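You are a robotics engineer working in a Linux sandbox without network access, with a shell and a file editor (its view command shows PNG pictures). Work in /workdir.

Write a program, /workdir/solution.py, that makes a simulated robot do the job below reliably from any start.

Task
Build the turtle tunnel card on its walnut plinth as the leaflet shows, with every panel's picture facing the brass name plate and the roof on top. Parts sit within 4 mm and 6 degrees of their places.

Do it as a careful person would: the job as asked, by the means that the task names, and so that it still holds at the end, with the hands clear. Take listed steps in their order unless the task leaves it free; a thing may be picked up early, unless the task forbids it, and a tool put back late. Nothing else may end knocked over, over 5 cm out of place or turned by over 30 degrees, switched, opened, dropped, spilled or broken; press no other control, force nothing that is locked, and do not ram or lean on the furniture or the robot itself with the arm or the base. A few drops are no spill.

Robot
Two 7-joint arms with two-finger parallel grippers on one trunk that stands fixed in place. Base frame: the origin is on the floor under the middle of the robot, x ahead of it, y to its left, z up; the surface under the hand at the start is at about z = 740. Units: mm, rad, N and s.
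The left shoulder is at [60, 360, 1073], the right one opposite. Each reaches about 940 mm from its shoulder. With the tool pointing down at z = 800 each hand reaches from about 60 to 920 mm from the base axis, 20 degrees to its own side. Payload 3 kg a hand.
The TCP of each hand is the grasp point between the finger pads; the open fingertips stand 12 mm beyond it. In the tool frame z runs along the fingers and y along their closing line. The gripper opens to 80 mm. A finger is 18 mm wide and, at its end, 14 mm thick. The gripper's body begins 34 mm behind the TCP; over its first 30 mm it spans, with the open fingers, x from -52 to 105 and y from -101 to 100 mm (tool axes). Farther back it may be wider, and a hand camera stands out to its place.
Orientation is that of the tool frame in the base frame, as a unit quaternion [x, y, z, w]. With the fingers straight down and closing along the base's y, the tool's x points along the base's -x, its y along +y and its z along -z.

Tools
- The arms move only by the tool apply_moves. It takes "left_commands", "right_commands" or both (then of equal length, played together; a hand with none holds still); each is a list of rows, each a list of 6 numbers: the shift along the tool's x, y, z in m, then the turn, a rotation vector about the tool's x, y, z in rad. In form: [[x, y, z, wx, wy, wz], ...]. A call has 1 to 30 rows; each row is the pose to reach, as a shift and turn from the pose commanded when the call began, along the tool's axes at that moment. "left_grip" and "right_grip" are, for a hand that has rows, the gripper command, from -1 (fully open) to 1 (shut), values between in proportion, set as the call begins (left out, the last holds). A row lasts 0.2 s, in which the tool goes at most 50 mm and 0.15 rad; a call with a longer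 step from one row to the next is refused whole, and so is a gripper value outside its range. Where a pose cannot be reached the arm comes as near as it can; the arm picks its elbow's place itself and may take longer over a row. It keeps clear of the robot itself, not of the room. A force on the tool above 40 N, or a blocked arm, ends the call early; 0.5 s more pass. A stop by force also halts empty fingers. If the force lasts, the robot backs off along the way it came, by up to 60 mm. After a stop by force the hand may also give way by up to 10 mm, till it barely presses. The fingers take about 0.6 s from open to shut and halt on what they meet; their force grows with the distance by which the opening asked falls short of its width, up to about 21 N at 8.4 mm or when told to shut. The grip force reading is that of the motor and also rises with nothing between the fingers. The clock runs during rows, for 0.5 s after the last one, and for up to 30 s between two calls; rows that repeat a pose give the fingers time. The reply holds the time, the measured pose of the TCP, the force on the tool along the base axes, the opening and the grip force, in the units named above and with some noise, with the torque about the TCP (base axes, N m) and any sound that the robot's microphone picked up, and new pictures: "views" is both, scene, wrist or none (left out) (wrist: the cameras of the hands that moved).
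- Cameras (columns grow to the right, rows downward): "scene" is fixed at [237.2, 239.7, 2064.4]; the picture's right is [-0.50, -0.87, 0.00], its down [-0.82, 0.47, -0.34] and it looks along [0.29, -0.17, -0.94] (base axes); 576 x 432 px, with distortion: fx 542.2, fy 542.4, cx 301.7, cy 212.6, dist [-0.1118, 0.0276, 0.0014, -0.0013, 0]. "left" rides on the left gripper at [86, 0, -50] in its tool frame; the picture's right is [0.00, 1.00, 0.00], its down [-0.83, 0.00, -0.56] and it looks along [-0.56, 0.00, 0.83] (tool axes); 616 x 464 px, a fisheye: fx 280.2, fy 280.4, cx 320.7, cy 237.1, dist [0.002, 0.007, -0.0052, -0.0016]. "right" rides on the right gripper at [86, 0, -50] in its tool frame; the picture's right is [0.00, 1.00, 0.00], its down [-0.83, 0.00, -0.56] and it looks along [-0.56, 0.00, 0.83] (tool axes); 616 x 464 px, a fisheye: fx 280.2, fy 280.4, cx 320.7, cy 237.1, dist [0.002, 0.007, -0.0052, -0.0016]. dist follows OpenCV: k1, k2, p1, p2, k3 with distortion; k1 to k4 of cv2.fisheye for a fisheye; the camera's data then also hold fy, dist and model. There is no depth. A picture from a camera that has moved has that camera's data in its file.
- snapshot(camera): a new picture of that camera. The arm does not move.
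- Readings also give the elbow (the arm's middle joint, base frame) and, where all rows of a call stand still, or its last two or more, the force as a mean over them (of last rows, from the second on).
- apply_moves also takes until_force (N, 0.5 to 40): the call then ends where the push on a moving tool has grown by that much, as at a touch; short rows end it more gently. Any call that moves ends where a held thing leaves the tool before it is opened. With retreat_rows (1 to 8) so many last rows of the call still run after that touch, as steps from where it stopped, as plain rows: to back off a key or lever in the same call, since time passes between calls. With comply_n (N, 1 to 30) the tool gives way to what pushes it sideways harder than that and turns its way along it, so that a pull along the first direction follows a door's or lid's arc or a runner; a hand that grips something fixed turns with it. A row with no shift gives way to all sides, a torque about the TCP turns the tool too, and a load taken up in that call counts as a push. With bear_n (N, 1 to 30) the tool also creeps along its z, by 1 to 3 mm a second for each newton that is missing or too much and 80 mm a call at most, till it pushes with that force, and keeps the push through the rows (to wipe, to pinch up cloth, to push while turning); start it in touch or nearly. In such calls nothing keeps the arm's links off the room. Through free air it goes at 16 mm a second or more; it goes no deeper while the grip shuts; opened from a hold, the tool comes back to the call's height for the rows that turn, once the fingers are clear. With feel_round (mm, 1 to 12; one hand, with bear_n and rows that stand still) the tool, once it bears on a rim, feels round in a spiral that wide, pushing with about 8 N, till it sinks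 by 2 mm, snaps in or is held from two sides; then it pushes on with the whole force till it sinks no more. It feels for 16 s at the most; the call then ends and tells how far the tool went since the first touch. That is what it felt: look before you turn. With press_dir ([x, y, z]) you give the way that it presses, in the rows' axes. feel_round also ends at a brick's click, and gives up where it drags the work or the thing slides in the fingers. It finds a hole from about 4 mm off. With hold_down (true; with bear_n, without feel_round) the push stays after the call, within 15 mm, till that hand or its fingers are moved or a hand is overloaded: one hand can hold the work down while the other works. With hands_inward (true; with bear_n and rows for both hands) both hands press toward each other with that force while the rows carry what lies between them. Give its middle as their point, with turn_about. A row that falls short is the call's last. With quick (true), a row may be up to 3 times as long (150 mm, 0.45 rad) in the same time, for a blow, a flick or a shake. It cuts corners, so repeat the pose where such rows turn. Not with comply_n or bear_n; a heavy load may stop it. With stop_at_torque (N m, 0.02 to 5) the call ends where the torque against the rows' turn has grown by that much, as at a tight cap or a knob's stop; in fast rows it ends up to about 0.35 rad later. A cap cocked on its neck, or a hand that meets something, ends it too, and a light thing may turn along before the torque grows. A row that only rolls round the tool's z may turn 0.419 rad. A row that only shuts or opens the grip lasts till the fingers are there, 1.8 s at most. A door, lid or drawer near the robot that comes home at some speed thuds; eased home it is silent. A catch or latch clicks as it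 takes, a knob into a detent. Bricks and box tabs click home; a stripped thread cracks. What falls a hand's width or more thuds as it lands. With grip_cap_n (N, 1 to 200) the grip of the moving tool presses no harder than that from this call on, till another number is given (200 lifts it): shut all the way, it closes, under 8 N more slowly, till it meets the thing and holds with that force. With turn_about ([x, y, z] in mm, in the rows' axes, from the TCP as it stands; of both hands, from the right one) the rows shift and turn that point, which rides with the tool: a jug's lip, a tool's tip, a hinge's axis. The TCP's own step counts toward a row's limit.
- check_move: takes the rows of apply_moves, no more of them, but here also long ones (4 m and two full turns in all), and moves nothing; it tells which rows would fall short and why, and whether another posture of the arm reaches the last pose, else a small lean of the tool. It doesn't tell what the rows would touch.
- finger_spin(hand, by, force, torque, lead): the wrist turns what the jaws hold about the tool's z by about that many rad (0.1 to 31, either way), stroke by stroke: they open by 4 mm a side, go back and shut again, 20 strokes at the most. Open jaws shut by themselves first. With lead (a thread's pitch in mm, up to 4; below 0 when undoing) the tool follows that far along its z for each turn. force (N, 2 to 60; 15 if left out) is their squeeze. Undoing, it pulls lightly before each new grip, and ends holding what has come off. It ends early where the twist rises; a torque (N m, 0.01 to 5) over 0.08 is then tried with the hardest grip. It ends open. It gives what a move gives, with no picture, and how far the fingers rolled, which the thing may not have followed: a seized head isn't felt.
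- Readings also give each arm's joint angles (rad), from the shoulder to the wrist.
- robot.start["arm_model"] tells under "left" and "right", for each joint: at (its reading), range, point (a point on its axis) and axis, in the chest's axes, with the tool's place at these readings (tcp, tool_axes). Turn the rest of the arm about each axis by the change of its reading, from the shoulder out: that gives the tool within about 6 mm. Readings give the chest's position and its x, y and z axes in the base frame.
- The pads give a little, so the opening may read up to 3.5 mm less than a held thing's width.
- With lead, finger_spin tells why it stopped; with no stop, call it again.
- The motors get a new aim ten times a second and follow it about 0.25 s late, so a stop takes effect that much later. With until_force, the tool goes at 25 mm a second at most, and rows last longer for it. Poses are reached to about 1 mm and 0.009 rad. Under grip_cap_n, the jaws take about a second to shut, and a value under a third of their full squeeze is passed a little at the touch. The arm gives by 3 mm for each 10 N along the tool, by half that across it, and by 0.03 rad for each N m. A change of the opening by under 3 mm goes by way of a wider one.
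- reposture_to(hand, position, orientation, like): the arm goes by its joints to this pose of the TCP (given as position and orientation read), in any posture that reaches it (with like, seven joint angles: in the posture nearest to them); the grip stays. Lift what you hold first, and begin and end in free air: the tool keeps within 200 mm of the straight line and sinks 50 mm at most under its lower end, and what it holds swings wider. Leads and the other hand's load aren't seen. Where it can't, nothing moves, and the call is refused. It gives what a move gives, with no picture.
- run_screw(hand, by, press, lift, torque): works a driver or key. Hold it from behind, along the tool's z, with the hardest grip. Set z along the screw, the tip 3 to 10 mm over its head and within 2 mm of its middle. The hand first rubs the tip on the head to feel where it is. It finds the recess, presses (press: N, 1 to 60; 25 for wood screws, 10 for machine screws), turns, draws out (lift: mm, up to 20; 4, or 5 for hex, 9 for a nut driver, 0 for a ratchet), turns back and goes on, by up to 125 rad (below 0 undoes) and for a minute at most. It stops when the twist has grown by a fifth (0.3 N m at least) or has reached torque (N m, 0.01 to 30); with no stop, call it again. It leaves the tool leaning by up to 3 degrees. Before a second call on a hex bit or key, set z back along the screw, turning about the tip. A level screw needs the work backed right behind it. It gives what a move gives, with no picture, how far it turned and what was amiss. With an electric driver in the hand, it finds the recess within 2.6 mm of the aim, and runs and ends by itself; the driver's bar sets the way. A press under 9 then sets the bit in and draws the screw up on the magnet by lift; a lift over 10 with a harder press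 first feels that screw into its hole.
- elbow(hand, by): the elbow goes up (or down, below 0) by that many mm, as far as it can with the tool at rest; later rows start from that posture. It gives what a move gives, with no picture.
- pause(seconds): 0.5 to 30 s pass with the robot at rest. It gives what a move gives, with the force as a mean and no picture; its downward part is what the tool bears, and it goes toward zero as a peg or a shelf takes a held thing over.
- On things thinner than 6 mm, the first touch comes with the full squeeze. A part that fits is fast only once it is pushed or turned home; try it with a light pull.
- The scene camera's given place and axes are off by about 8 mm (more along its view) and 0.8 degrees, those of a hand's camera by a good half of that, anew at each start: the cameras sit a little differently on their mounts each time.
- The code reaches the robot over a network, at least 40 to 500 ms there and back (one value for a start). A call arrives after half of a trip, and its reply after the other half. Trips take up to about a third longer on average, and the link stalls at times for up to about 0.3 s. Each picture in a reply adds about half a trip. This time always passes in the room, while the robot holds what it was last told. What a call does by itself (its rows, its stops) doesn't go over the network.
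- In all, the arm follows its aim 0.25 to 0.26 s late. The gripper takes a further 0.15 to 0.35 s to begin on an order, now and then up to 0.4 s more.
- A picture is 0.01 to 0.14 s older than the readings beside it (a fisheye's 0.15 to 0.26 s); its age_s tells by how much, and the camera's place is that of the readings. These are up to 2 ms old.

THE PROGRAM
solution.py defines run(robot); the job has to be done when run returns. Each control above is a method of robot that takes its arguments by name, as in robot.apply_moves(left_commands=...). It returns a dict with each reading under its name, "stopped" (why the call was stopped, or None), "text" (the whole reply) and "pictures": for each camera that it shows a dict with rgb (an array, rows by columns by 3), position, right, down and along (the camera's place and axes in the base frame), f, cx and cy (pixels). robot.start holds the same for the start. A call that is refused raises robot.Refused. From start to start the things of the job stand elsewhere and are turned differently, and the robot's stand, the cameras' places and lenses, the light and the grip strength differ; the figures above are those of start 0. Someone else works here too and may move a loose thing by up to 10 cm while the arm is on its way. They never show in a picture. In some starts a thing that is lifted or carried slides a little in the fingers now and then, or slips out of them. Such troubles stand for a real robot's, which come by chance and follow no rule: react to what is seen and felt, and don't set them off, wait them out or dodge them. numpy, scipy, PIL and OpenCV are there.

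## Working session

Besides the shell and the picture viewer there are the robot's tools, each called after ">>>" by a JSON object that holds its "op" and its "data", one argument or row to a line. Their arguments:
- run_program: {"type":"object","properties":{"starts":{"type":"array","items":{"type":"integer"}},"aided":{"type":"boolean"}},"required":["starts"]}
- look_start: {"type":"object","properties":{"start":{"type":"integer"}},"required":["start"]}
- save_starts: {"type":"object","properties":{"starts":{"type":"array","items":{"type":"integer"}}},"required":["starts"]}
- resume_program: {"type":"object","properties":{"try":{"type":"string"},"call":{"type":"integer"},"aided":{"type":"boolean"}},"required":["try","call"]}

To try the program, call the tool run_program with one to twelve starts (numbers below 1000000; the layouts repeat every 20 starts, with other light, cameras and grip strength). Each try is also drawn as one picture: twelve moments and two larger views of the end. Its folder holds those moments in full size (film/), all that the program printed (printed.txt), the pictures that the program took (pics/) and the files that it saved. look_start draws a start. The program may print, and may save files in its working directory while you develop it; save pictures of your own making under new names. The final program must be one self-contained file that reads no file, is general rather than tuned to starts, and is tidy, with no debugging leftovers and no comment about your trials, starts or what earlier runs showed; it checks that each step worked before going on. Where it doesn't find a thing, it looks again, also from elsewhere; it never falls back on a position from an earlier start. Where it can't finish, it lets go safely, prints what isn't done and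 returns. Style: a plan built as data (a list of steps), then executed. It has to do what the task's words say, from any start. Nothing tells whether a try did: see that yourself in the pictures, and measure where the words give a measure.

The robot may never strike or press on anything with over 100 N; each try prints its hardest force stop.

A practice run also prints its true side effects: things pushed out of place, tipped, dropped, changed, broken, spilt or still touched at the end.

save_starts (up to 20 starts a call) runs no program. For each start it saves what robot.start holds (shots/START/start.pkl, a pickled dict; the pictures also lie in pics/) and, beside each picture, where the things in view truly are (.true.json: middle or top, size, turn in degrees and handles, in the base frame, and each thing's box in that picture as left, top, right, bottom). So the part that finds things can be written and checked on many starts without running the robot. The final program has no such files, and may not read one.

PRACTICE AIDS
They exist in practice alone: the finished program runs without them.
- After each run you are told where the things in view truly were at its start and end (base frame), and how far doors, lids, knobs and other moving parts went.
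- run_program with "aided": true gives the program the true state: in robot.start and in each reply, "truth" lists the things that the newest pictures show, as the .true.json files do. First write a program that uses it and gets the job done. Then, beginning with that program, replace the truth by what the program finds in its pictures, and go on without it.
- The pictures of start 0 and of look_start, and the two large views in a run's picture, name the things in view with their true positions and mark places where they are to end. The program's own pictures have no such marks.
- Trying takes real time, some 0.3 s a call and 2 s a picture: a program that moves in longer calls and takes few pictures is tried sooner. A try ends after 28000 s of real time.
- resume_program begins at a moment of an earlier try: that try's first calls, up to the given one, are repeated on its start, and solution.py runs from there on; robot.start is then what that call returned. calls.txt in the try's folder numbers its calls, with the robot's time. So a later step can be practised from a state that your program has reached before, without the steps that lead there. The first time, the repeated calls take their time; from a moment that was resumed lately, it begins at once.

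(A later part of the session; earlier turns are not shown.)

```bash
cd /workdir; cat src/a_geometry.py src/b_shapes.py src/c_vision.py
```

```text
"""Builds the turtle tunnel card: two walls, five picture panels and the roof.

Poses are 4x4 matrices in the base frame, lengths are mm. In the frame of every
part x points to the back of the finished card, y to its left and z up.
"""
from dataclasses import dataclass, replace
from itertools import product

import cv2
import numpy as np
from scipy.spatial.transform import Rotation


# ------------------------------------------------------------------ geometry

def shift(x=0.0, y=0.0, z=0.0):
    pose = np.eye(4)
    pose[:3, 3] = x, y, z
    return pose


def turn(axis, degrees):
    pose = np.eye(4)
    pose[:3, :3] = Rotation.from_euler(axis, degrees, degrees=True).as_matrix()
    return pose


def from_vector(vector):
    """Pose from a shift (mm) and a rotation vector (rad)."""
    pose = shift(*vector[:3])
    pose[:3, :3] = Rotation.from_rotvec(vector[3:]).as_matrix()
    return pose


def pose_from(position, axes):
    pose = shift(*position)
    pose[:3, :3] = Rotation.from_matrix(np.array(axes).T).as_matrix()
    return pose


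def to_vector(pose):
    return np.r_[pose[:3, 3], Rotation.from_matrix(pose[:3, :3]).as_rotvec()]


def inverse(pose):
    return np.linalg.inv(pose)


def transform(pose, points):
    return np.asarray(points) @ pose[:3, :3].T + pose[:3, 3]


def between(start, end, share):
    return start @ from_vector(share * to_vector(inverse(start) @ end))


def gap(first, second):
    """Distance (mm) and angle (degrees) between two poses."""
    vector = to_vector(inverse(first) @ second)
    return np.linalg.norm(vector[:3]), np.degrees(np.linalg.norm(vector[3:]))


def heading(pose):
    return np.degrees(np.arctan2(pose[1, 0], pose[0, 0]))


def at_height(pose, z):
    return shift(z=z - pose[2, 3]) @ pose


def span(limit, step):
    """Evenly spaced values from -limit to limit."""
    return np.linspace(-limit, limit, 2 * int(round(limit / step)) + 1)


def lowest(pose, boxes):
    """Height of the lowest corner of boxes at this pose."""
    return transform(pose, [corner for box in boxes for corner in product(*box.T)])[:, 2].min()


def crosses_box(origin, points, low, high):
    """Tells for each point whether the line from origin to it runs through the box."""
    direction = points - origin
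    direction = np.where(np.abs(direction) < 1e-9, 1e-9, direction)
    first, second = (low - origin) / direction, (high - origin) / direction
    enter = np.minimum(first, second).max(axis=1)
    leave = np.maximum(first, second).min(axis=1)
    return (enter < leave) & (enter < 1) & (leave > 0)


# ------------------------------------------------------------------ the parts of the kit

TABLE_Z = 740.0
BOARD_THICKNESS = 11.0
BOARD_LENGTH = 620.0
PLINTH_HEIGHT = 23.0
SLOT_Y = 56.55
WALL_HEIGHT = 82.0
TAB_HEIGHT = 11.0
TAB_Y = SLOT_Y + 3.0
TENON_DEPTH = 15.0
TENON_WIDTH = 60.0
GROOVE_PITCH = 18.0
PANEL_WIDTH = 110.0
PANEL_HEIGHT = 80.0
ROOF_THICKNESS = 6.0
ROOF_HEIGHT = 27.0
AXES = np.eye(3)
NO_FACE = np.zeros(3)


class Shape:
    """Solid boxes, and sample points along the edges that show in a picture.

    A sample holds its place, the edge's direction, a direction across the edge,
    whether that side is brighter (1), darker (-1) or either (0), and the normals
    of two faces: it shows where just one of them is turned to the camera.
    A pair is two points, one on the part's own colour and one just off it.
    """

    def __init__(self):
        self.boxes = []
        self.samples = np.empty((0, 16))
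        self.pairs = np.empty((0, 2, 3))

    @property
    def centre(self):
        return self.boxes[0].mean(axis=0)

    def pair(self, on, off):
        """Adds a pair and its mirror image in y."""
        pair = np.array([on, off], float)
        self.pairs = np.concatenate([self.pairs, [pair, pair * (1, -1, 1)]])

    def line(self, start, end, across, brighter, face, other_face):
        start, end = np.array(start, float), np.array(end, float)
        length = np.linalg.norm(end - start)
        count = max(1, int(length / 3))
        margin = min(1.5 / length, 0.35)
        shares = margin + (1 - 2 * margin) * (np.arange(count) + 0.5) / count
        rest = np.r_[(end - start) / length, across, face, other_face, brighter]
        rows = np.c_[start + np.outer(shares, end - start), np.tile(rest, (count, 1))]
        self.samples = np.vstack([self.samples, rows])
        return self

    def box(self, low, high, brighter=0, without=()):
        """A solid box and its outline, leaving out the edges of the faces (axis, side) given."""
        corners = np.array([low, high], float)
        self.boxes.append(corners)
        for along, i, j in product(range(3), (0, 1), (0, 1)):
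            u, v = (along + 1) % 3, (along + 2) % 3
            if (u, i) in without or (v, j) in without:
                continue
            ends = corners.copy()
            ends[:, u], ends[:, v] = corners[i, u], corners[j, v]
            faces = AXES[u] * (2 * i - 1), AXES[v] * (2 * j - 1)
            self.line(*ends, -faces[0] - faces[1], brighter, *faces)
        return self

    def add(self, other, pose):
        """Takes in the boxes and edges of another shape, which stands square to this one."""
        directions = (other.samples[:, 3:15].reshape(-1, 3) @ pose[:3, :3].T).reshape(-1, 12)
        self.samples = np.vstack([self.samples, np.c_[transform(pose, other.samples[:, :3]), directions, other.samples[:, 15]]])
        self.boxes += [np.sort(transform(pose, box), axis=0) for box in other.boxes]

    def patch(self, centre, half_x, half_y, brighter):
        """A rectangle on an upper face that is brighter or darker than that face."""
        for side in (-1, 1):
            for a, b in ((AXES[0] * half_x, AXES[1] * half_y), (AXES[1] * half_y, AXES[0] * half_x)):
                middle = np.array(centre) + side * a
                self.line(middle - b, middle + b, -side * a / np.linalg.norm(a), brighter, AXES[2], NO_FACE)
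        return self


def plinth_shape():
    shape = Shape().box((-67.7, -75, -PLINTH_HEIGHT), (52.9, 75, 0), -1, without=[(2, 0)])
    shape.patch((-57.9, 0, 1.2), 6, 35, 1)
    for side in (-1, 1):
        shape.patch((0, side * SLOT_Y, 0), 30.3, 6.3, -1)
    for x in (-22, 0, 22):
        shape.pair((x, SLOT_Y - 12, 0), (x, SLOT_Y, 0))
        shape.pair((x, SLOT_Y + 12, 0), (x, SLOT_Y, 0))
        shape.pair((2 * x - 8, 69, 0), (2 * x - 8, 85, 0))
        shape.pair((46, 35 + x, 0), (61, 35 + x, 0))
    for y in (6, 17, 28):
        shape.pair((-45, y, 0), (-58, y, 0))
    shape.pair((-58, 44, 0), (-58, 29, 0))
    for end in (-1, 1):
        shape.pair((end * 37, SLOT_Y, 0), (end * 24, SLOT_Y, 0))
    return shape


def wall_shape():
    """The origin is under the wall's body, and the grooves face its -y."""
    shape = Shape().box((-47.8, -6, 0), (47.8, 6, WALL_HEIGHT))
    shape.box((-15, 0, WALL_HEIGHT), (15, 6, WALL_HEIGHT + TAB_HEIGHT - 1), without=[(2, 0), (2, 1)])
    shape.boxes.append(np.array([(-TENON_WIDTH / 2, -6, -TENON_DEPTH), (TENON_WIDTH / 2, 6, 0)]))
    for groove, side in product(range(-2, 3), (-1, 1)):
        x = groove * GROOVE_PITCH
        across = -side * AXES[0]
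        shape.line((x + side * 1.3, -6, 8), (x + side * 1.3, -6, WALL_HEIGHT - 6), across, -1, -AXES[1], NO_FACE)
        shape.line((x + side * 2.35, -6, WALL_HEIGHT), (x + side * 2.35, 0, WALL_HEIGHT), across, -1, AXES[2], NO_FACE)
    pairs = [((x + 5, -6, z), (x, -6, z)) for x in GROOVE_PITCH * np.arange(-2, 3) for z in (25, 65)]
    pairs += [((x, y, WALL_HEIGHT), (x, 3.3 * y, WALL_HEIGHT)) for x in (-43, -27, 27, 43) for y in (-3, 3)]
    pairs += [((end * 44, y, z), (end * 52, y, z)) for end in (-1, 1) for y, z in ((3, 82), (-6, 50), (-6, 20))]
    pairs += [((x, 0, WALL_HEIGHT - 5), (x, 0, WALL_HEIGHT + 8)) for x in (-42, -28, 28, 42)]
    pairs += [((end * 24, 0, -9), (end * 37, 0, -9)) for end in (-1, 1)]
    shape.pairs = np.array(pairs, float)
    return shape


def panel_shape():
    """The origin is under the panel, and the picture faces its -x."""
    shape = Shape().box((-1, -PANEL_WIDTH / 2, 0), (1, PANEL_WIDTH / 2, PANEL_HEIGHT))
    behind_holder = (shape.samples[:, 2] == 0) & (np.abs(shape.samples[:, 1]) < 44)
    shape.samples = shape.samples[~behind_holder]
    for z in range(10, 76, 9):
        shape.pair((-1, 51.5, z), (0, 59, z))
    for y in range(7, 52, 11):
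        shape.pair((-1, y, 77), (0, y, 86))
    shape.pair((-1, 49, 5), (-1, 49, -6))
    return shape


def roof_shape():
    shape = Shape().box((-50, -72, 0), (50, 72, ROOF_THICKNESS), -1)
    shape.boxes.append(np.array([(-7, -25, ROOF_THICKNESS), (7, 25, ROOF_HEIGHT)]))
    for side in (-1, 1):
        shape.patch((0, side * TAB_Y, ROOF_THICKNESS), 15.8, 3.9, -1)
        for y in (10, 35, 60):
            shape.pair((side * 43, y, ROOF_THICKNESS), (side * 58, y, 0))
        for x in (14, 40):
            shape.pair((side * x, 67, ROOF_THICKNESS), (side * x, 80, 0))
    return shape


# ------------------------------------------------------------------ seeing

FISHEYE_RIM = 295.0


def hand_boxes(opening):
    """Boxes in the tool frame that hold the gripper's body and its fingers."""
    inner = opening / 2
    boxes = [((-35, -101, -260), (35, 101, -33))]
    for low, high in (((-10, inner - 1, -7), (10, inner + 15, 13)), ((-12, inner + 5, -34), (12, inner + 26, -5))):
        boxes += [(low, high), ((low[0], -high[1], low[2]), (high[0], -low[1], high[2]))]
    return [np.array(box, float) for box in boxes]


class View:
    """One picture from a hand's camera, with the hands that stood in its way."""

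    def __init__(self, picture, hand, solids):
        self.picture, self.hand, self.solids = picture, hand, solids
        self.given = pose_from(picture["position"], [picture["right"], picture["down"], picture["along"]])
        self.image = cv2.GaussianBlur(picture["rgb"].astype(np.float32), (0, 0), 0.6)
        self.mount_error = np.eye(4)    # what the hand's calibration leaves over for this picture

    @property
    def camera(self):
        return shift(*-self.hand.camera_offset) @ self.given @ self.hand.mount_error @ self.mount_error

    def pixels(self, points):
        """Pixels of points that are given in the camera's frame."""
        picture = self.picture
        x, y, z = points[..., 0], points[..., 1], points[..., 2]
        k = [float(value) for value in picture["dist"]]
        radius = np.hypot(x, y) + 1e-6
        angle = np.minimum(np.arctan2(radius, z), 1.3)
        a = angle * angle
        scale = angle * (1 + a * (k[0] + a * (k[1] + a * (k[2] + a * k[3])))) / radius
        return np.stack([picture["cx"] + picture["f"] * x * scale, picture["cy"] + picture["fy"] * y * scale], axis=-1)

    def project(self, points):
        return self.pixels(transform(inverse(self.camera), points))

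    def within(self, pixels):
        height, width = self.image.shape[:2]
        u, v = pixels[..., 0], pixels[..., 1]
        inside = (u > 4) & (v > 4) & (u < width - 5) & (v < height - 5)
        return inside & (np.hypot(u - self.picture["cx"], v - self.picture["cy"]) < FISHEYE_RIM)

    def sees(self, points, things):
        """Tells which points lie in the picture with no hand or thing before them."""
        seen = self.within(self.project(points))
        solids = self.solids + [(thing.pose, thing.shape.boxes) for thing in things if thing.pose is not None]
        for pose, boxes in solids:
            back = inverse(pose)
            origin, local = transform(back, self.camera[:3, 3]), transform(back, points)
            for low, high in boxes:
                seen &= ~crosses_box(origin, local, low + 0.2, high - 0.2)
        return seen

    def edge_samples(self, thing, things):
        samples = thing.shape.samples
        sight = transform(inverse(thing.pose), self.camera[:3, 3]) - samples[:, :3]
        facing = [(sight * samples[:, k:k + 3]).sum(axis=1) > 0 for k in (9, 12)]
        samples = samples[facing[0] != facing[1]]
        return samples[self.sees(transform(thing.pose, samples[:, :3]), things)]

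    def find_edges(self, pose, samples, radius):
        """Looks across each sample for its edge: (found, offset in pixels, normal in the picture)."""
        place = self.project(transform(pose, samples[:, :3]))
        along = self.project(transform(pose, samples[:, :3] + 0.5 * samples[:, 3:6])) - place
        across = self.project(transform(pose, samples[:, :3] + 0.5 * samples[:, 6:9])) - place
        along /= np.linalg.norm(along, axis=1, keepdims=True) + 1e-9
        normal = along[:, ::-1] * (-1, 1)
        normal *= np.where((across * normal).sum(axis=1) < 0, -1, 1)[:, None]
        steps = np.arange(-radius - 1, radius + 1.01, 0.25)
        profile = 0
        for side in (-1, 0, 1):
            spots = ((place + side * along)[:, None] + steps[:, None] * normal[:, None]).astype(np.float32)
            profile = profile + cv2.remap(self.image, spots, None, cv2.INTER_CUBIC) / 3
        slope, steps = profile[:, 4:] - profile[:, :-4], steps[2:-2]
        strength = np.sqrt((slope ** 2).mean(axis=2))
        strength[slope.sum(axis=2) * samples[:, 15:] < 0] = 0
        middle = strength[:, 1:-1]
        peaks = (middle >= strength[:, :-2]) & (middle > strength[:, 2:]) & (middle > 3)
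        merit = peaks * np.sqrt(middle) * np.exp(-0.5 * (steps[1:-1] / radius) ** 2)
        best, rows = merit.argmax(axis=1) + 1, np.arange(len(samples))
        before, top, after = (strength[rows, best + k] for k in (-1, 0, 1))
        offset = steps[best] + 0.125 * (before - after) / np.minimum(before - 2 * top + after, -1e-6)
        return peaks.any(axis=1), offset, normal


def freedom(x, y, z, roll, pitch, yaw):
    """How far a pose may be off along (mm) and about (degrees) its own axes."""
    return np.r_[x, y, z, np.radians([roll, pitch, yaw])]


UNKNOWN_MOUNT = freedom(5, 5, 8, 0.8, 0.8, 0.8)
KNOWN_MOUNT = freedom(0.7, 0.7, 1, 0.2, 0.2, 0.2)
PROBES = [from_vector(1e-4 * row) for row in np.eye(6)]
WIDE = (12, 10, 8, 6, 4, 3, 2, 2)
NARROW = (5, 4, 3, 2, 2)


def fit(unknown, views, things, radii, hands=()):
    """Moves things till their edges match the pictures.

    unknown maps each thing to its freedom, and things are all that may hide them. The cameras of
    the hands given are calibrated along with them; with none, each picture gives way a little.
    """
    mounts = dict.fromkeys(hands, UNKNOWN_MOUNT) or dict.fromkeys(views, KNOWN_MOUNT)
    for view in views:
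        view.mount_error = np.eye(4)
    owners = [*unknown, *mounts]
    firsts = [thing.pose for thing in unknown] + [owner.mount_error for owner in mounts]
    stiffness = 1 / np.concatenate([*unknown.values(), *mounts.values()]) ** 2
    state = np.zeros(6 * len(owners))
    for radius in radii:
        slopes, offsets = [np.zeros((0, len(state)))], [np.zeros(0)]
        for view, thing in product(views, unknown):
            samples = view.edge_samples(thing, things)
            if not len(samples):
                continue
            found, offset, normal = view.find_edges(thing.pose, samples, radius)
            points, normal = samples[found, :3], normal[found]
            relative = inverse(view.camera) @ thing.pose
            varied = {thing: [relative @ probe for probe in PROBES],
                      view.hand if hands else view: [inverse(probe) @ relative for probe in PROBES]}
            place = view.pixels(transform(relative, points))
            slope = np.zeros((len(points), len(state)))
            for owner, poses in varied.items():
                for k, pose in enumerate(poses):
                    moved = view.pixels(transform(pose, points)) - place
                    slope[:, 6 * owners.index(owner) + k] = (moved * normal).sum(axis=1) / 1e-4
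            slopes.append(slope)
            offsets.append(offset[found])
        slope, offset = np.vstack(slopes), np.concatenate(offsets)
        step = np.zeros_like(state)
        for scale in np.geomspace(radius, radius / 5, 10):
            weight = 1 / (1 + ((offset - slope @ step) / scale) ** 2) ** 2 / scale
            normal_matrix = slope.T @ (slope * weight[:, None]) + np.diag(stiffness)
            step = np.linalg.solve(normal_matrix, slope.T @ (weight * offset) - stiffness * state)
        state += step
        for owner, first, vector in zip(owners, firsts, state.reshape(-1, 6)):
            setattr(owner, "pose" if owner in unknown else "mount_error", first @ from_vector(vector))


def support(thing, views, things):
    """Share of the thing's visible edge samples that the pictures bear out."""
    hits = total = 0
    for view in views:
        samples = view.edge_samples(thing, things)
        if len(samples):
            found, offset, _ = view.find_edges(thing.pose, samples, 2)
            hits += np.count_nonzero(found & (np.abs(offset) < 1))
            total += len(samples)
    return hits / max(total, 30)
```

```bash
cd /workdir; cat src/d_search.py src/e_motion.py
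```

```text
def likeness(tones, colour):
    """How like the colour the tones (logarithms of red, green and blue) are, from 0 to 1."""
    difference = tones - np.log(np.array(colour, np.float32))
    brightness = difference.mean(axis=-1)
    tint = ((difference - brightness[..., None]) ** 2).sum(axis=-1)
    return np.exp(-0.5 * (tint / 0.2 ** 2 + (brightness / 0.5) ** 2))


def resemblance(thing, views, poses, pairs):
    """For each pose, how well the thing's colour ends in the pictures where the pairs say that it does."""
    points = pairs.reshape(-1, 3).astype(np.float32)
    total = np.zeros(len(poses))
    for view in views:
        tones = np.log(cv2.GaussianBlur(view.image, (0, 0), 0.7) + 4)
        alike = np.array([likeness(tones, colour).ravel() for colour in thing.colours])
        tones = tones.reshape(-1, 3)
        for first in range(0, len(poses), 20000):
            relative = (inverse(view.camera) @ poses[first:first + 20000]).astype(np.float32)
            pixels = view.pixels(points @ relative[:, :3, :3].transpose(0, 2, 1) + relative[:, None, :3, 3])
            inside = view.within(pixels)
            index = np.where(inside, np.rint(pixels) @ np.float32([1, view.image.shape[1]]), 0).astype(int)
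            on, off = index[:, 0::2], index[:, 1::2]
            contrast = np.minimum(np.abs(tones[on] - tones[off]) @ np.float32([1.2, 1.2, 1.2]), 1)
            from_behind = ((relative[:, :3, 0] * relative[:, :3, 3]).sum(axis=1, keepdims=True) < 0).astype(int)
            merit = alike[from_behind, on] * contrast * (inside[:, 0::2] & inside[:, 1::2])
            total[first:first + 20000] += merit.mean(axis=1)
    return total / len(views)


def spread_poses(centre, reach_x, reach_y, step, orientations):
    """Every orientation at every point of a level grid about the centre."""
    x, y = np.meshgrid(span(reach_x, step), span(reach_y, step))
    poses = np.repeat((centre @ np.array(orientations))[:, None], x.size, axis=1)
    poses[:, :, :3, 3] += np.outer(x, centre[:3, 0]) + np.outer(y, centre[:3, 1])
    return poses.reshape(-1, 4, 4)


def likeliest(thing, views, poses, count):
    """The few distinct poses that resemble the pictures most."""
    pairs = thing.shape.pairs
    for stride, keep in ((7, 30000), (3, 3000)):
        if len(poses) > keep:
            poses = poses[np.argsort(-resemblance(thing, views, poses, pairs[::stride]))[:keep]]
    merits = resemblance(thing, views, poses, pairs)
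    chosen = []
    for index in np.argsort(-merits)[:500]:
        if all(np.any(np.greater(gap(poses[index], pose), (8, 12))) for pose in chosen):
            chosen.append(poses[index])
            if len(chosen) == count:
                break
    return chosen


def colour_match(thing, views, things):
    """The resemblance of the thing as it stands, counting only what the cameras can see of it."""
    total = count = 0
    for view in views:
        pairs = thing.shape.pairs
        pairs = pairs[view.sees(transform(thing.pose, pairs[:, 0]), [each for each in things if each is not thing])]
        if len(pairs):
            total += len(pairs) * resemblance(thing, [view], thing.pose[None], pairs)[0]
            count += len(pairs)
    return total / max(count, 6)


def settle(thing, guesses, loose, views, things, radii=WIDE):
    """Fits the thing from the best of the guesses. Returns how well the pictures bear that out."""
    def fit_from(guess):
        thing.pose = guess
        fit({thing: loose}, views, things, radii)
        return support(thing, views, things)

    def merit(guess):
        return fit_from(guess) * np.sqrt(resemblance(thing, views, thing.pose[None], thing.shape.pairs)[0] + 0.01)

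    return fit_from(max(guesses, key=merit) if len(guesses) > 1 else guesses[0])

# ------------------------------------------------------------------ moving

DOWN = turn("y", 180)
CAMERA_PLACE = np.array([86.0, 0.0, -50.0])
CAMERA_AXIS = np.array([-0.562, 0.0, 0.827])
MOST_ROWS = 30
PLAIN_POSTURE = np.array([0.0, 0.4, 0.0, 1.9, 0.0, 0.85, 0.0])
POSTURE_PULL = 1e-5 * np.array([0.01, 0.01, 6.0, 0.01, 1.0, 0.01, 0.01])
LEAST_ELBOW_BEND, EASY_ELBOW_BEND = 0.55, 0.85


class Trouble(Exception):
    """Something did not go as it should."""


class Hand:
    """One arm: its readings, its kinematics, the pose that it was told last and its camera's calibration."""

    def __init__(self, side, start):
        self.side = side
        self.sign = 1 if side == "left" else -1
        model = {name: np.array(value) for name, value in start["arm_model"][side].items()}
        chest = pose_from(start["chest position"], start["chest axes"])
        self.pivots, self.axes = transform(chest, model["point"]), model["axis"] @ chest[:3, :3].T
        self.first_joints, self.limits = model["at"], model["range"]
        self.mount_error = np.eye(4)
        self.camera_offset = np.zeros(3)
        self.read(start)
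        self.first_tool = self.aim = self.tool
        self.aim_doubt = 1.0

    def read(self, reply):
        self.tool = shift(*reply[f"{self.side}_position"])
        self.tool[:3, :3] = Rotation.from_quat(reply[f"{self.side}_orientation"]).as_matrix()
        self.opening = reply[f"{self.side}_gripper_width"]
        self.force = np.array(reply.get(f"{self.side}_mean force", reply[f"{self.side}_contact_force"]))
        self.torque = np.array(reply[f"{self.side}_wrist_torque"])
        self.joints = np.array(reply[f"{self.side}_joint angles"])

    def chain(self, joints):
        """The tool's pose at these joint angles, and how it moves (m, rad) with each of them."""
        motion, pivots, axes = np.eye(4), [], []
        turns = Rotation.from_rotvec(self.axes * (joints - self.first_joints)[:, None]).as_matrix()
        for pivot, axis, rotation in zip(self.pivots, self.axes, turns):
            pivots.append(transform(motion, pivot))
            axes.append(motion[:3, :3] @ axis)
            step = shift(*pivot - rotation @ pivot)
            step[:3, :3] = rotation
            motion = motion @ step
        tool = motion @ self.first_tool
        return tool, np.c_[np.cross(axes, tool[:3, 3] - pivots) / 1000, axes].T

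    def posture(self, pose):
        """Joint angles for this pose with little twist in the arm, or None if it is out of reach."""
        plain = PLAIN_POSTURE.copy()
        plain[0] = np.radians(self.bearing(pose[:3, 3]))
        plain[6] = plain[0] - np.radians(self.swing(pose))
        joints, low, high = plain, self.limits[:, 0] + 0.1, self.limits[:, 1] - 0.1
        low[3] = LEAST_ELBOW_BEND
        for _ in range(25):
            tool, slopes = self.chain(joints)
            error = np.r_[(pose - tool)[:3, 3] / 1000, Rotation.from_matrix(pose[:3, :3] @ tool[:3, :3].T).as_rotvec()]
            free = (low < joints) & (joints < high)
            slopes = slopes * free
            step = np.linalg.solve(slopes.T @ slopes + np.diag(POSTURE_PULL),
                                   slopes.T @ error + POSTURE_PULL * (plain - joints) * free)
            joints = np.clip(joints + step / max(1, np.abs(step).max() / 0.3), low, high)
            if np.abs(step).max() < 1e-3:
                break
        return joints if np.linalg.norm(error) < 2e-3 else None

    def swing(self, pose):
        """Turn of the hand in degrees: 0 with its camera looking ahead, 90 looking inward."""
        return (-self.sign * (heading(pose @ turn("z", 90)) - 90) + 90) % 360 - 90

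    def can_reach(self, pose):
        joints = self.posture(pose)
        return joints is not None and joints[3] > EASY_ELBOW_BEND

    def bearing(self, point):
        """Degrees by which the arm turns inward to point at this place."""
        x, y, _ = point - self.pivots[0]
        return -self.sign * np.degrees(np.arctan2(y, x))

    def viewpoint(self, target, swing, tilt, distance, floor):
        """A pose within reach, no lower than floor, from which the camera sees the target.

        The fingers tilt away from the shoulder, so that the forearm need not roll.
        """
        pose = shift(*target)
        for _ in range(4):
            bearing = self.bearing(pose[:3, 3])
            pointing = turn("z", -self.sign * bearing) @ turn("y", -tilt) @ turn("z", self.sign * (bearing - swing)) @ DOWN
            pose = shift(*target) @ pointing @ shift(*(-CAMERA_PLACE - distance * CAMERA_AXIS))
        pose = at_height(pose, max(pose[2, 3], floor))
        inward = shift(*0.02 * (self.pivots[0] - pose[:3, 3]) * (1, 1, 0))
        for _ in range(25):
            if self.can_reach(pose):
                return pose
            pose = inward @ pose
        raise Trouble(f"the {self.side} hand cannot get to where it would look from")


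def trace(start, waypoints, pace):
    """Poses through the waypoints, at most pace mm apart, that start and end each leg gently."""
    poses = []
    for end in waypoints:
        distance, angle = gap(start, end)
        if max(distance, angle) < 0.01 and poses:
            continue
        count = max(1, int(np.ceil(max(distance / pace, angle / 7.0))))
        steps = np.array([0.5] + [1.0] * (count - 1) + [0.5]) if count > 1 else np.ones(1)
        poses += [between(start, end, share) for share in np.cumsum(steps) / steps.sum()]
        start = end
    return poses


class Arms:
    """Moves the hands and takes pictures."""

    def __init__(self, robot):
        self.robot = robot
        self.hands = [Hand(side, robot.start) for side in ("left", "right")]

    def other(self, hand):
        return self.hands[1 - self.hands.index(hand)]

    def take_reply(self, hand, end, reply):
        """Reads the reply to a move to end. Returns why that was stopped, or None."""
        for each in self.hands:
            each.read(reply)
        hand.aim = end
        if reply["stopped"]:
            hand.aim, hand.aim_doubt = hand.tool, 4.0
        return reply["stopped"]

    def play(self, hand, poses, opening=None, **options):
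        """One call along these poses. Returns why it was stopped, or None."""
        back = inverse(hand.aim)
        options[f"{hand.side}_commands"] = [(to_vector(back @ pose) * (1e-3, 1e-3, 1e-3, 1, 1, 1)).tolist() for pose in poses]
        if opening is not None:
            options[f"{hand.side}_grip"] = 1 - min(opening, 80) / 40
        hand.aim_doubt += gap(hand.aim, poses[-1])[0] / 300
        return self.take_reply(hand, poses[-1], self.robot.apply_moves(**options))

    def move(self, hand, waypoints, pace=30.0, opening=None):
        """Moves the hand through free air in straight lines."""
        poses = trace(hand.aim, waypoints, pace) + [waypoints[-1]]
        for first in range(0, len(poses), MOST_ROWS):
            stopped = self.play(hand, poses[first:first + MOST_ROWS], opening)
            if stopped:
                raise Trouble(f"a move was stopped: {stopped}")
        distance, angle = gap(hand.aim, hand.tool)
        # The tool lands scattered about its aim, so each landing tells a little about where that is.
        hand.aim_doubt += 10 * (distance > 2.5)
        gain = hand.aim_doubt / (hand.aim_doubt + 1)
        hand.aim, hand.aim_doubt = between(hand.aim, hand.tool, gain), gain
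        if distance > 6 or angle > 2.5:
            raise Trouble(f"the {hand.side} hand fell short of its aim")

    def travel(self, hand, end):
        """Moves the hand through free air by its joints, which keeps the arm untwisted, near a straight line."""
        joints = hand.posture(end)
        if joints is None:
            raise Trouble(f"the {hand.side} hand cannot reach far enough")
        middle = hand.chain((hand.joints + joints) / 2)[0]
        stray = middle[:3, 3] - (hand.aim + end)[:3, 3] / 2
        if gap(hand.aim, end)[0] > 80 and (stray[2] < -8 or np.linalg.norm(stray) > 40):
            self.travel(hand, shift(*-stray) @ middle)
            return self.travel(hand, end)
        try:
            reply = self.robot.reposture_to(hand=hand.side, position=end[:3, 3].tolist(), like=joints.tolist(),
                                            orientation=Rotation.from_matrix(end[:3, :3]).as_quat().tolist())
        except self.robot.Refused:
            return self.move(hand, [end])
        hand.aim_doubt = 0.3
        stopped = self.take_reply(hand, end, reply)
        if stopped:
            raise Trouble(f"a move was stopped: {stopped}")

    def feel(self, hand, end, force, pace):
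        """Moves straight to end, or till the push has grown by force. Tells whether something is in the way."""
        start, before = hand.aim, hand.force
        poses = trace(start, [end], max(pace, gap(start, end)[0] / (MOST_ROWS - 5)))
        stopped = self.play(hand, poses + [end] * 2, until_force=force)
        way = end[:3, 3] - start[:3, 3]
        if stopped:
            hand.aim = between(start, end, (hand.tool[:3, 3] - start[:3, 3]) @ way / (way @ way))
        return bool(stopped) or (before - hand.force) @ way / np.linalg.norm(way) > 0.7 * force

    def grip(self, hand, opening):
        self.play(hand, [hand.aim] * 3, opening)

    def look(self, hand):
        picture = self.robot.snapshot(camera=hand.side)["pictures"][hand.side]
        return View(picture, hand, [(each.tool, hand_boxes(each.opening)) for each in self.hands])

    def look_both(self):
        return [self.look(hand) for hand in self.hands]
```

```bash
cd /workdir; cat src/f_plan.py src/g_bench.py
```

```text
# ------------------------------------------------------------------ the plan

@dataclass(frozen=True, eq=False)
class Grip:
    """One way to hold a part, in that part's frame."""
    pose: np.ndarray            # of the tool
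    width: float
    play: float                 # how much wider than that the fingers come
    way: tuple = (0, 0, 1)      # the side that they come from
    spare: float = 0.0          # by how much the ground may stop them short
    slant: float = 0.0          # degrees by which the pads turn the part as they shut

    def tool(self, part_pose, distance=0.0):
        return part_pose @ shift(*np.multiply(distance, self.way)) @ self.pose @ turn("x", self.slant)


@dataclass(frozen=True, eq=False)
class Kind:
    """How one kind of part stands before use, how it may lie after a fall, and how it is gripped and joined."""
    shape: Shape
    rest_height: float          # of its origin over the board
    stances: list               # the orientations that it may have there
    search_area: tuple          # how far about the plinth it is looked for
    search_step: float
    slack: np.ndarray           # how far a fit may move it from a guess
    falls: list = ()            # the orientations that it may have after a fall
    grips: list = ()            # with which it can be put in its place, the best first
    entry: float = 0.0          # height over its place at which it starts to engage
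    hover: float = 0.0          # height over its place at which it clears the card
    symmetries: tuple = (np.eye(4),)


@dataclass(frozen=True, eq=False)
class Step:
    """Puts one part in its place, which is given in the plinth's frame."""
    name: str
    kind: Kind
    colours: tuple              # of the part's front and back
    place: np.ndarray
    flat_grips: list = ()       # with which the part can be picked up where it lies flat


def top_grips(poses, width, plays, slants=(0,)):
    return [Grip(pose @ turn("z", half), width, play, slant=slant)
            for play in plays for slant in slants for pose in poses for half in (0, 180)]


def flat_grips(spots, width, play, facing=0):
    """Grips at these spots from either flat side, the hand leaning to the part's foot to leave its top free."""
    return [Grip(shift(*spot) @ turn("z", yaw) @ shift(x=-4) @ turn("y", 90 - lean), width, play,
                 tuple(-turn("z", yaw)[:3, 0]), spare=11)
            for lean in (6, 15, 25, 40) for spot in spots for yaw in (facing, facing + 180)]


def bar_grips(width, height, sides=(1, -1)):
    """Grips on the upright bars beside a panel's window."""
    return flat_grips([(0, side * (PANEL_WIDTH - width) / 2, height) for side in sides], width, 8)


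def edge_grip(side, height):
    """The grip on a panel's side edge, with the camera toward its foot."""
    place = (0, side * (PANEL_WIDTH / 2 + 4), height)
    return Grip(pose_from(place, [-AXES[2], side * AXES[0], -side * AXES[1]]), 2, 12, way=(0, side, 0))


def toppled(axis):
    pitches = [0] + [side * pitch for pitch in (15, 30, 50, 68, 80, 90, 100, 112) for side in (1, -1)]
    return [turn("z", yaw) @ turn(axis, pitch) for yaw in span(45, 7.5) for pitch in pitches]


ACROSS = turn("z", 90) @ DOWN
PLINTH = Kind(
    plinth_shape(), rest_height=PLINTH_HEIGHT, stances=[turn("z", yaw) for yaw in span(45, 5)],
    search_area=(240, 400), search_step=5.0, slack=freedom(10, 10, 10, 0.01, 0.01, 5))
WALL = Kind(
    wall_shape(), rest_height=TENON_DEPTH, stances=[turn("z", 0), turn("z", 180)],
    search_area=(130, 130), search_step=2.5, slack=freedom(4, 4, 1, 1, 1, 4), falls=toppled("x"),
    grips=top_grips([shift(z=WALL_HEIGHT - 12) @ turn("y", -lean) @ DOWN for lean in (0, 10)], 12, [24]),
    entry=TENON_DEPTH, hover=40)
PANEL = Kind(
    panel_shape(), rest_height=0, stances=[turn("y", lean) for lean in (-4, 0, 4)],
    search_area=(150, 330), search_step=3.0, slack=freedom(4, 4, 0.2, 0.1, 3, 3), falls=toppled("y"),
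    grips=top_grips([shift(0, side * offset, PANEL_HEIGHT - 4.5) @ turn("x", -side * lean) @ ACROSS
                     for offset, lean in ((0, 0), (0, 8), (12, 14), (25, 20), (30, 25)) for side in (1, -1)],
                    2, [22, 4])
    + top_grips([shift(z=PANEL_HEIGHT - 3) @ ACROSS], 2, [32], slants=(15, -15, 28, -28, 40, -40)),
    entry=WALL_HEIGHT - 1, hover=108)
ROOF = Kind(
    roof_shape(), rest_height=-4, stances=[turn("z", yaw) for yaw in range(0, 180, 6)],
    search_area=(300, 450), search_step=6.0, slack=freedom(6, 6, 5, 6, 6, 5),
    falls=[turn("z", yaw) @ turn(axis, pitch) for yaw in range(0, 180, 10) for axis in "xy" for pitch in span(45, 15)],
    grips=top_grips([shift(z=20.5) @ turn("x", lean) @ ACROSS for lean in (0, 8, -8, 14, -14)], 13, [26])
    + top_grips([shift(z=20.5) @ DOWN], 48, [26]),
    entry=TAB_HEIGHT, hover=35, symmetries=(turn("z", 0), turn("z", 180)))
WALNUT, IVORY, WHITE = (118, 84, 66), (175, 163, 140), (200, 195, 178)
TENON_GRIPS = flat_grips([(0, 0, -10)], TENON_WIDTH, 16, facing=90)

PLAN = [
    Step("left wall", WALL, (IVORY, IVORY), shift(y=SLOT_Y), TENON_GRIPS),
    Step("right wall", WALL, (IVORY, IVORY), shift(y=-SLOT_Y) @ turn("z", 180), TENON_GRIPS),
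    Step("blue bubble panel", PANEL, ((46, 61, 99), WHITE), shift(2 * GROOVE_PITCH, 0, 1)),
    Step("teal wave panel", PANEL, ((54, 112, 105), WHITE), shift(GROOVE_PITCH, 0, 1), bar_grips(15, 42)),
    Step("green turtle panel", PANEL, ((83, 117, 54), WHITE), shift(0, 0, 1), bar_grips(13, 44, sides=[1])),
    Step("pink coral panel", PANEL, ((159, 92, 94), WHITE), shift(-GROOVE_PITCH, 0, 1), bar_grips(12, 53, sides=[-1])),
    Step("cream window panel", PANEL, ((154, 142, 110), WHITE), shift(-2 * GROOVE_PITCH, 0, 1), bar_grips(11, 43)),
    Step("roof", ROOF, (WALNUT, WALNUT), shift(z=WALL_HEIGHT)),
]


# ------------------------------------------------------------------ the workbench as the robot knows it

SURE, LIKELY, CERTAIN, SAME_COLOUR = 0.6, 0.72, 0.8, 0.28
LOOK_HEIGHT = 135.0
GRIPPER_BODY = np.array([[(-52, -101, -260), (40, 101, -34)], [(40, -30, -260), (105, 30, -34)]], float)
ON_BOARD = freedom(1.5, 1.5, 0.01, 0.01, 0.01, 1)
IN_SLOT = freedom(0.7, 0.4, 0.1, 0.2, 0.1, 0.4)
IN_PLACE = freedom(1, 1, 1, 1, 1, 1)
ANYHOW = freedom(5, 5, 5, 5, 5, 5)
LOOKS = ((-20, 0), (40, -18), (90, 0), (150, 0))
# Heights over the plinth on which a fallen part may rest: table, board, holder, plinth, walls, tabs.
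FLOORS = (-PLINTH_HEIGHT - BOARD_THICKNESS, -PLINTH_HEIGHT, -11, 0, WALL_HEIGHT, WALL_HEIGHT + TAB_HEIGHT)


@dataclass(eq=False)
class Thing:
    shape: Shape
    colours: tuple
    pose: np.ndarray = None
    slack: np.ndarray = None    # how far a closer look may move it
    views: list = ()            # that showed it since it was last lost
    home: np.ndarray = None     # where it last stood fit to be taken by its top

    @property
    def centre(self):
        return transform(self.pose, self.shape.centre)


def level(height):
    """The z of this height over the plinth."""
    return TABLE_Z + BOARD_THICKNESS + PLINTH_HEIGHT + height


class Bench:
    """Knows where the things are, looks for them, and gets the hands about among them."""

    def __init__(self, arms):
        self.arms, self.hands = arms, arms.hands
        self.plinth = Thing(PLINTH.shape, (WALNUT, WALNUT))
        self.parts = {step: Thing(step.kind.shape, step.colours) for step in PLAN}
        self.things = [self.plinth, *self.parts.values()]
        self.built = []

    # ---- getting about

    def go(self, hand, end):
        """Takes the hand to end, passing over all things."""
        first, last = (at_height(pose, max(level(LOOK_HEIGHT), pose[2, 3])) for pose in (hand.aim, end))
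        if first[2, 3] > hand.aim[2, 3] + 2:
            self.arms.move(hand, [first])
        if max(gap(hand.aim, last)) > 2:
            self.arms.travel(hand, last)
        if last[2, 3] > end[2, 3] + 2:
            self.arms.move(hand, [end])

    def park(self, hand):
        self.go(hand, shift(480, self.plinth.pose[1, 3] + hand.sign * 370, level(245)) @ DOWN)

    def park_both(self):
        for hand in sorted(self.hands, key=lambda hand: hand.tool[2, 3]):
            self.park(hand)

    def look_from(self, hand, target, swing, tilt, distance):
        self.go(hand, hand.viewpoint(target, swing, tilt, distance, level(LOOK_HEIGHT)))
        return self.arms.look(hand)

    def watch_pose(self, hand):
        """From here the hand's camera sees the other hand work on the card."""
        return hand.viewpoint(transform(self.plinth.pose, (0, 0, 85)), 65, 40, 255, level(LOOK_HEIGHT))

    def is_watching(self, hand):
        return gap(hand.aim, self.watch_pose(hand))[0] < 20

    def watch(self, hand):
        if not self.is_watching(hand):
            self.arms.grip(hand, 80)
            self.go(hand, self.watch_pose(hand))

    def sideways(self, hand, point):
        """How far this point lies from the card toward the hand's own side."""
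        return hand.sign * (point[1] - self.plinth.pose[1, 3])

    def nearest_hands(self, point):
        return sorted(self.hands, key=lambda hand: -self.sideways(hand, point))

    def is_clear(self, pose, boxes, part, margin=3):
        """Tells whether boxes at this pose keep off all things but the part."""
        for thing in self.things:
            if thing is not part and thing.pose is not None:
                points = transform(inverse(pose) @ thing.pose, thing.shape.samples[:, :3])
                if any(np.all((points > low - margin) & (points < high + margin), axis=1).any() for low, high in boxes):
                    return False
        return True

    # ---- the card

    def set_plinth(self, pose):
        self.plinth.pose = pose
        for step in self.built:
            self.parts[step].pose = pose @ step.place

    def card(self):
        """The plinth and the walls in it, as one thing, and all things that may hide it."""
        shape, walls = plinth_shape(), [step for step in self.built if step.kind is WALL]
        for step in walls:
            shape.add(step.kind.shape, step.place)
        for step in self.built:
            if step.kind is PANEL:      # a groove that is filled no longer shows
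                shape.samples = shape.samples[np.abs(shape.samples[:, 0] - step.place[0, 3]) > 3]
        card = Thing(shape, self.plinth.colours, self.plinth.pose)
        return card, [card] + [part for step, part in self.parts.items() if step not in walls]

    def place_of(self, step):
        """Where the step's part belongs, going by the walls as they stand once they are in."""
        if step.kind is WALL:
            return self.plinth.pose @ step.place
        x = step.place[0, 3]
        left, right = (transform(inverse(self.plinth.pose) @ self.parts[wall].pose, (side * x, 0, WALL_HEIGHT))
                       for wall, side in zip(PLAN, (1, -1)))
        middle, across = (left + right) / 2, left - right
        yaw = np.degrees(np.arctan2(-across[0], across[1]))
        return self.plinth.pose @ shift(middle[0], middle[1], step.place[2, 3]) @ turn("z", yaw)

    def measure(self, part, guesses, loose, views):
        """Fits the part and the card together to the pictures. Tells whether these bear that out."""
        walls = [self.parts[step] for step in self.built if step.kind is WALL]
        unknown = {self.plinth: ON_BOARD, part: loose, **dict.fromkeys(walls, IN_SLOT)}
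        plinth, results = self.plinth.pose, []
        for guess in guesses:
            self.set_plinth(plinth)
            part.pose = guess
            fit(unknown, views, self.things, NARROW)
            card, things = self.card()
            backing = support(part, views, things), support(card, views, things)
            results.append((backing, [thing.pose for thing in unknown]))
            if backing[0] > CERTAIN:
                break
        backing, poses = max(results, key=lambda result: result[0])
        for thing, pose in zip(unknown, poses):
            thing.pose = pose
        if min(backing) < SURE:
            self.set_plinth(plinth)
        return min(backing) >= SURE

    def is_in_place(self, step):
        place = self.plinth.pose @ step.place
        gaps = [gap(self.parts[step].pose, place @ symmetry) for symmetry in step.kind.symmetries]
        return any(distance < 3 and angle < 4 for distance, angle in gaps)

    def shows_in_place(self, step, views):
        """Tells whether the pictures show the step's part in its place."""
        part = self.parts[step]
        return (self.measure(part, [self.place_of(step)], IN_PLACE, views) and self.is_in_place(step)
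                and colour_match(part, views, self.things) > SAME_COLOUR)

    # ---- finding things

    def find_plinth(self):
        """Looks from ever new places till the plinth is found. Returns the last pictures."""
        card, _ = self.card()
        poses = spread_poses(shift(660, 0, level(0)), *PLINTH.search_area, PLINTH.search_step, PLINTH.stances)
        for x, y in ((540, 230), (620, 150), (460, 150)):
            for hand in sorted(self.hands, key=lambda hand: hand.sign * hand.tool[1, 3]):
                self.go(hand, shift(x, hand.sign * y, level(275)) @ DOWN)
            views, results = self.arms.look_both(), []
            for view in views:
                results.append((settle(card, likeliest(card, [view], poses, 3), PLINTH.slack, [view], [card]), card.pose))
            backing, pose = max(results, key=lambda result: result[0])
            if backing > SURE:
                self.set_plinth(pose)
                return views
        raise Trouble("the plinth is not to be seen")

    def check_card(self):
        """Looks whether the card has moved, and finds it again if it has. Returns the pictures."""
        height = self.plinth.pose[2, 3]
        for attempt in range(2):
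            views = []
            for hand in self.hands:
                self.park(self.arms.other(hand))
                views.append(self.look_from(hand, self.plinth.pose[:3, 3], 40, 15, 230))
            card, things = self.card()
            poses = spread_poses(card.pose, 120, 120, 3, [turn("z", yaw) for yaw in span(30, 3)])
            guesses = [card.pose] + likeliest(card, views, poses, 4)
            if settle(card, guesses, freedom(6, 6, 0.01, 0.01, 0.01, 4), views, things) > SURE:
                self.set_plinth(at_height(card.pose, height))
                return views
            if not attempt:
                self.find_plinth()
                self.set_plinth(at_height(self.plinth.pose, height))
        raise Trouble("the card is not to be seen")

    def survey(self):
        """Finds the plinth, calibrates the hands' cameras on it, and finds the parts."""
        overview = self.find_plinth()
        close, wide, centre = [], list(overview), self.plinth.pose[:3, 3]
        for hand in self.hands:
            self.park(self.arms.other(hand))
            offsets = []
            for swing, tilt in ((-35, 0), (30, 28), (60, -15), (125, 0)):
                close.append(self.look_from(hand, centre, swing, tilt, 200))
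                offsets.append(close[-1].given[:3, 3] - transform(hand.tool, CAMERA_PLACE))
            hand.camera_offset = np.mean(offsets, axis=0)
            for swing, tilt, distance in ((40, 0, 300), (0, 15, 260)):
                wide.append(self.look_from(hand, centre + (0, hand.sign * 230, 0), swing, tilt, distance))
        fit({self.plinth: PLINTH.slack}, close, self.things, (24, 20, 16, 14) + WIDE, self.hands)
        fit({self.plinth: PLINTH.slack}, close + wide, self.things, NARROW, self.hands)
        if support(self.plinth, close, self.things) < SURE:
            raise Trouble("the pictures of the plinth do not agree")
        for step in PLAN:
            views = overview + close[0:2] + close[4:6] if step.kind is WALL else wide
            self.recognise(self.parts[step], self.standing_guesses(step, views), step.kind.slack, views, SURE)

    def recognise(self, part, guesses, slack, views, least):
        """Fits the part from these guesses. Tells whether it is there; if not, its pose is None."""
        part.slack = slack
        if (settle(part, guesses, slack, views, self.things) < least or not len(self.vacant(part.pose[None], part))
                or colour_match(part, views, self.things) < SAME_COLOUR):
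            part.pose = None
        return part.pose is not None

    def vacant(self, poses, part):
        """Those of the poses at which no other thing takes up the part's middle."""
        for thing in self.things:
            if thing is not part and thing.pose is not None:
                low, high = thing.shape.boxes[0]
                local = transform(inverse(thing.pose), poses[:, :3, :3] @ part.shape.centre + poses[:, :3, 3])
                poses = poses[np.any((local < low - 12) | (local > high + (12, 12, 0)), axis=1)]
        return poses

    def standing_guesses(self, step, views):
        """Where the pictures may show the part as it stands before use."""
        part, kind = self.parts[step], step.kind
        centre = shift(0, 200 * np.sign(step.place[1, 3]), kind.rest_height - PLINTH_HEIGHT)
        poses = spread_poses(self.plinth.pose @ centre, *kind.search_area, kind.search_step, kind.stances)
        return likeliest(part, views, self.vacant(poses, part), 3)

    def fallen_guesses(self, step, views, spot):
        """Where the pictures may show the part as it lies near this spot."""
        part, guesses = self.parts[step], []
        falls = [fall @ shift(*-part.shape.centre) for fall in step.kind.falls]
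        stances = [shift(z=-lowest(fall, part.shape.boxes)) @ fall for fall in falls]
        for floor in FLOORS:
            centre = shift(*spot[:2], level(floor)) @ turn("z", heading(self.plinth.pose @ step.place))
            guesses += likeliest(part, views, self.vacant(spread_poses(centre, 110, 110, 5, stances), part), 2)
        return guesses

    def find_part(self, step, views, spot):
        """Tells whether the pictures show the step's part, standing or lying."""
        part, standing = self.parts[step], self.standing_guesses(step, views)
        return (self.recognise(part, standing, step.kind.slack, views, CERTAIN)
                or self.recognise(part, standing + self.fallen_guesses(step, views, spot), ANYHOW, views, LIKELY))

    def look_around(self, step):
        """Looks again for the card, and from ever more places for the step's part."""
        part = self.parts[step]
        spots = [] if part.pose is None else [np.r_[part.centre[:2], level(0)]]
        part.pose = None
        if self.shows_in_place(step, self.check_card()):
            return
        part.pose = None
        for spot in spots + list(transform(self.plinth.pose, [(-20, 220, 0), (-20, -220, 0), (0, 0, 0)])):
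            hand, other = self.nearest_hands(spot)
            self.park(other)
            views = [self.look_from(hand, spot, swing, tilt, 240) for swing, tilt in LOOKS]
            if self.find_part(step, views, spot):
                part.views = views
                return
        raise Trouble("the part is not to be seen")
```

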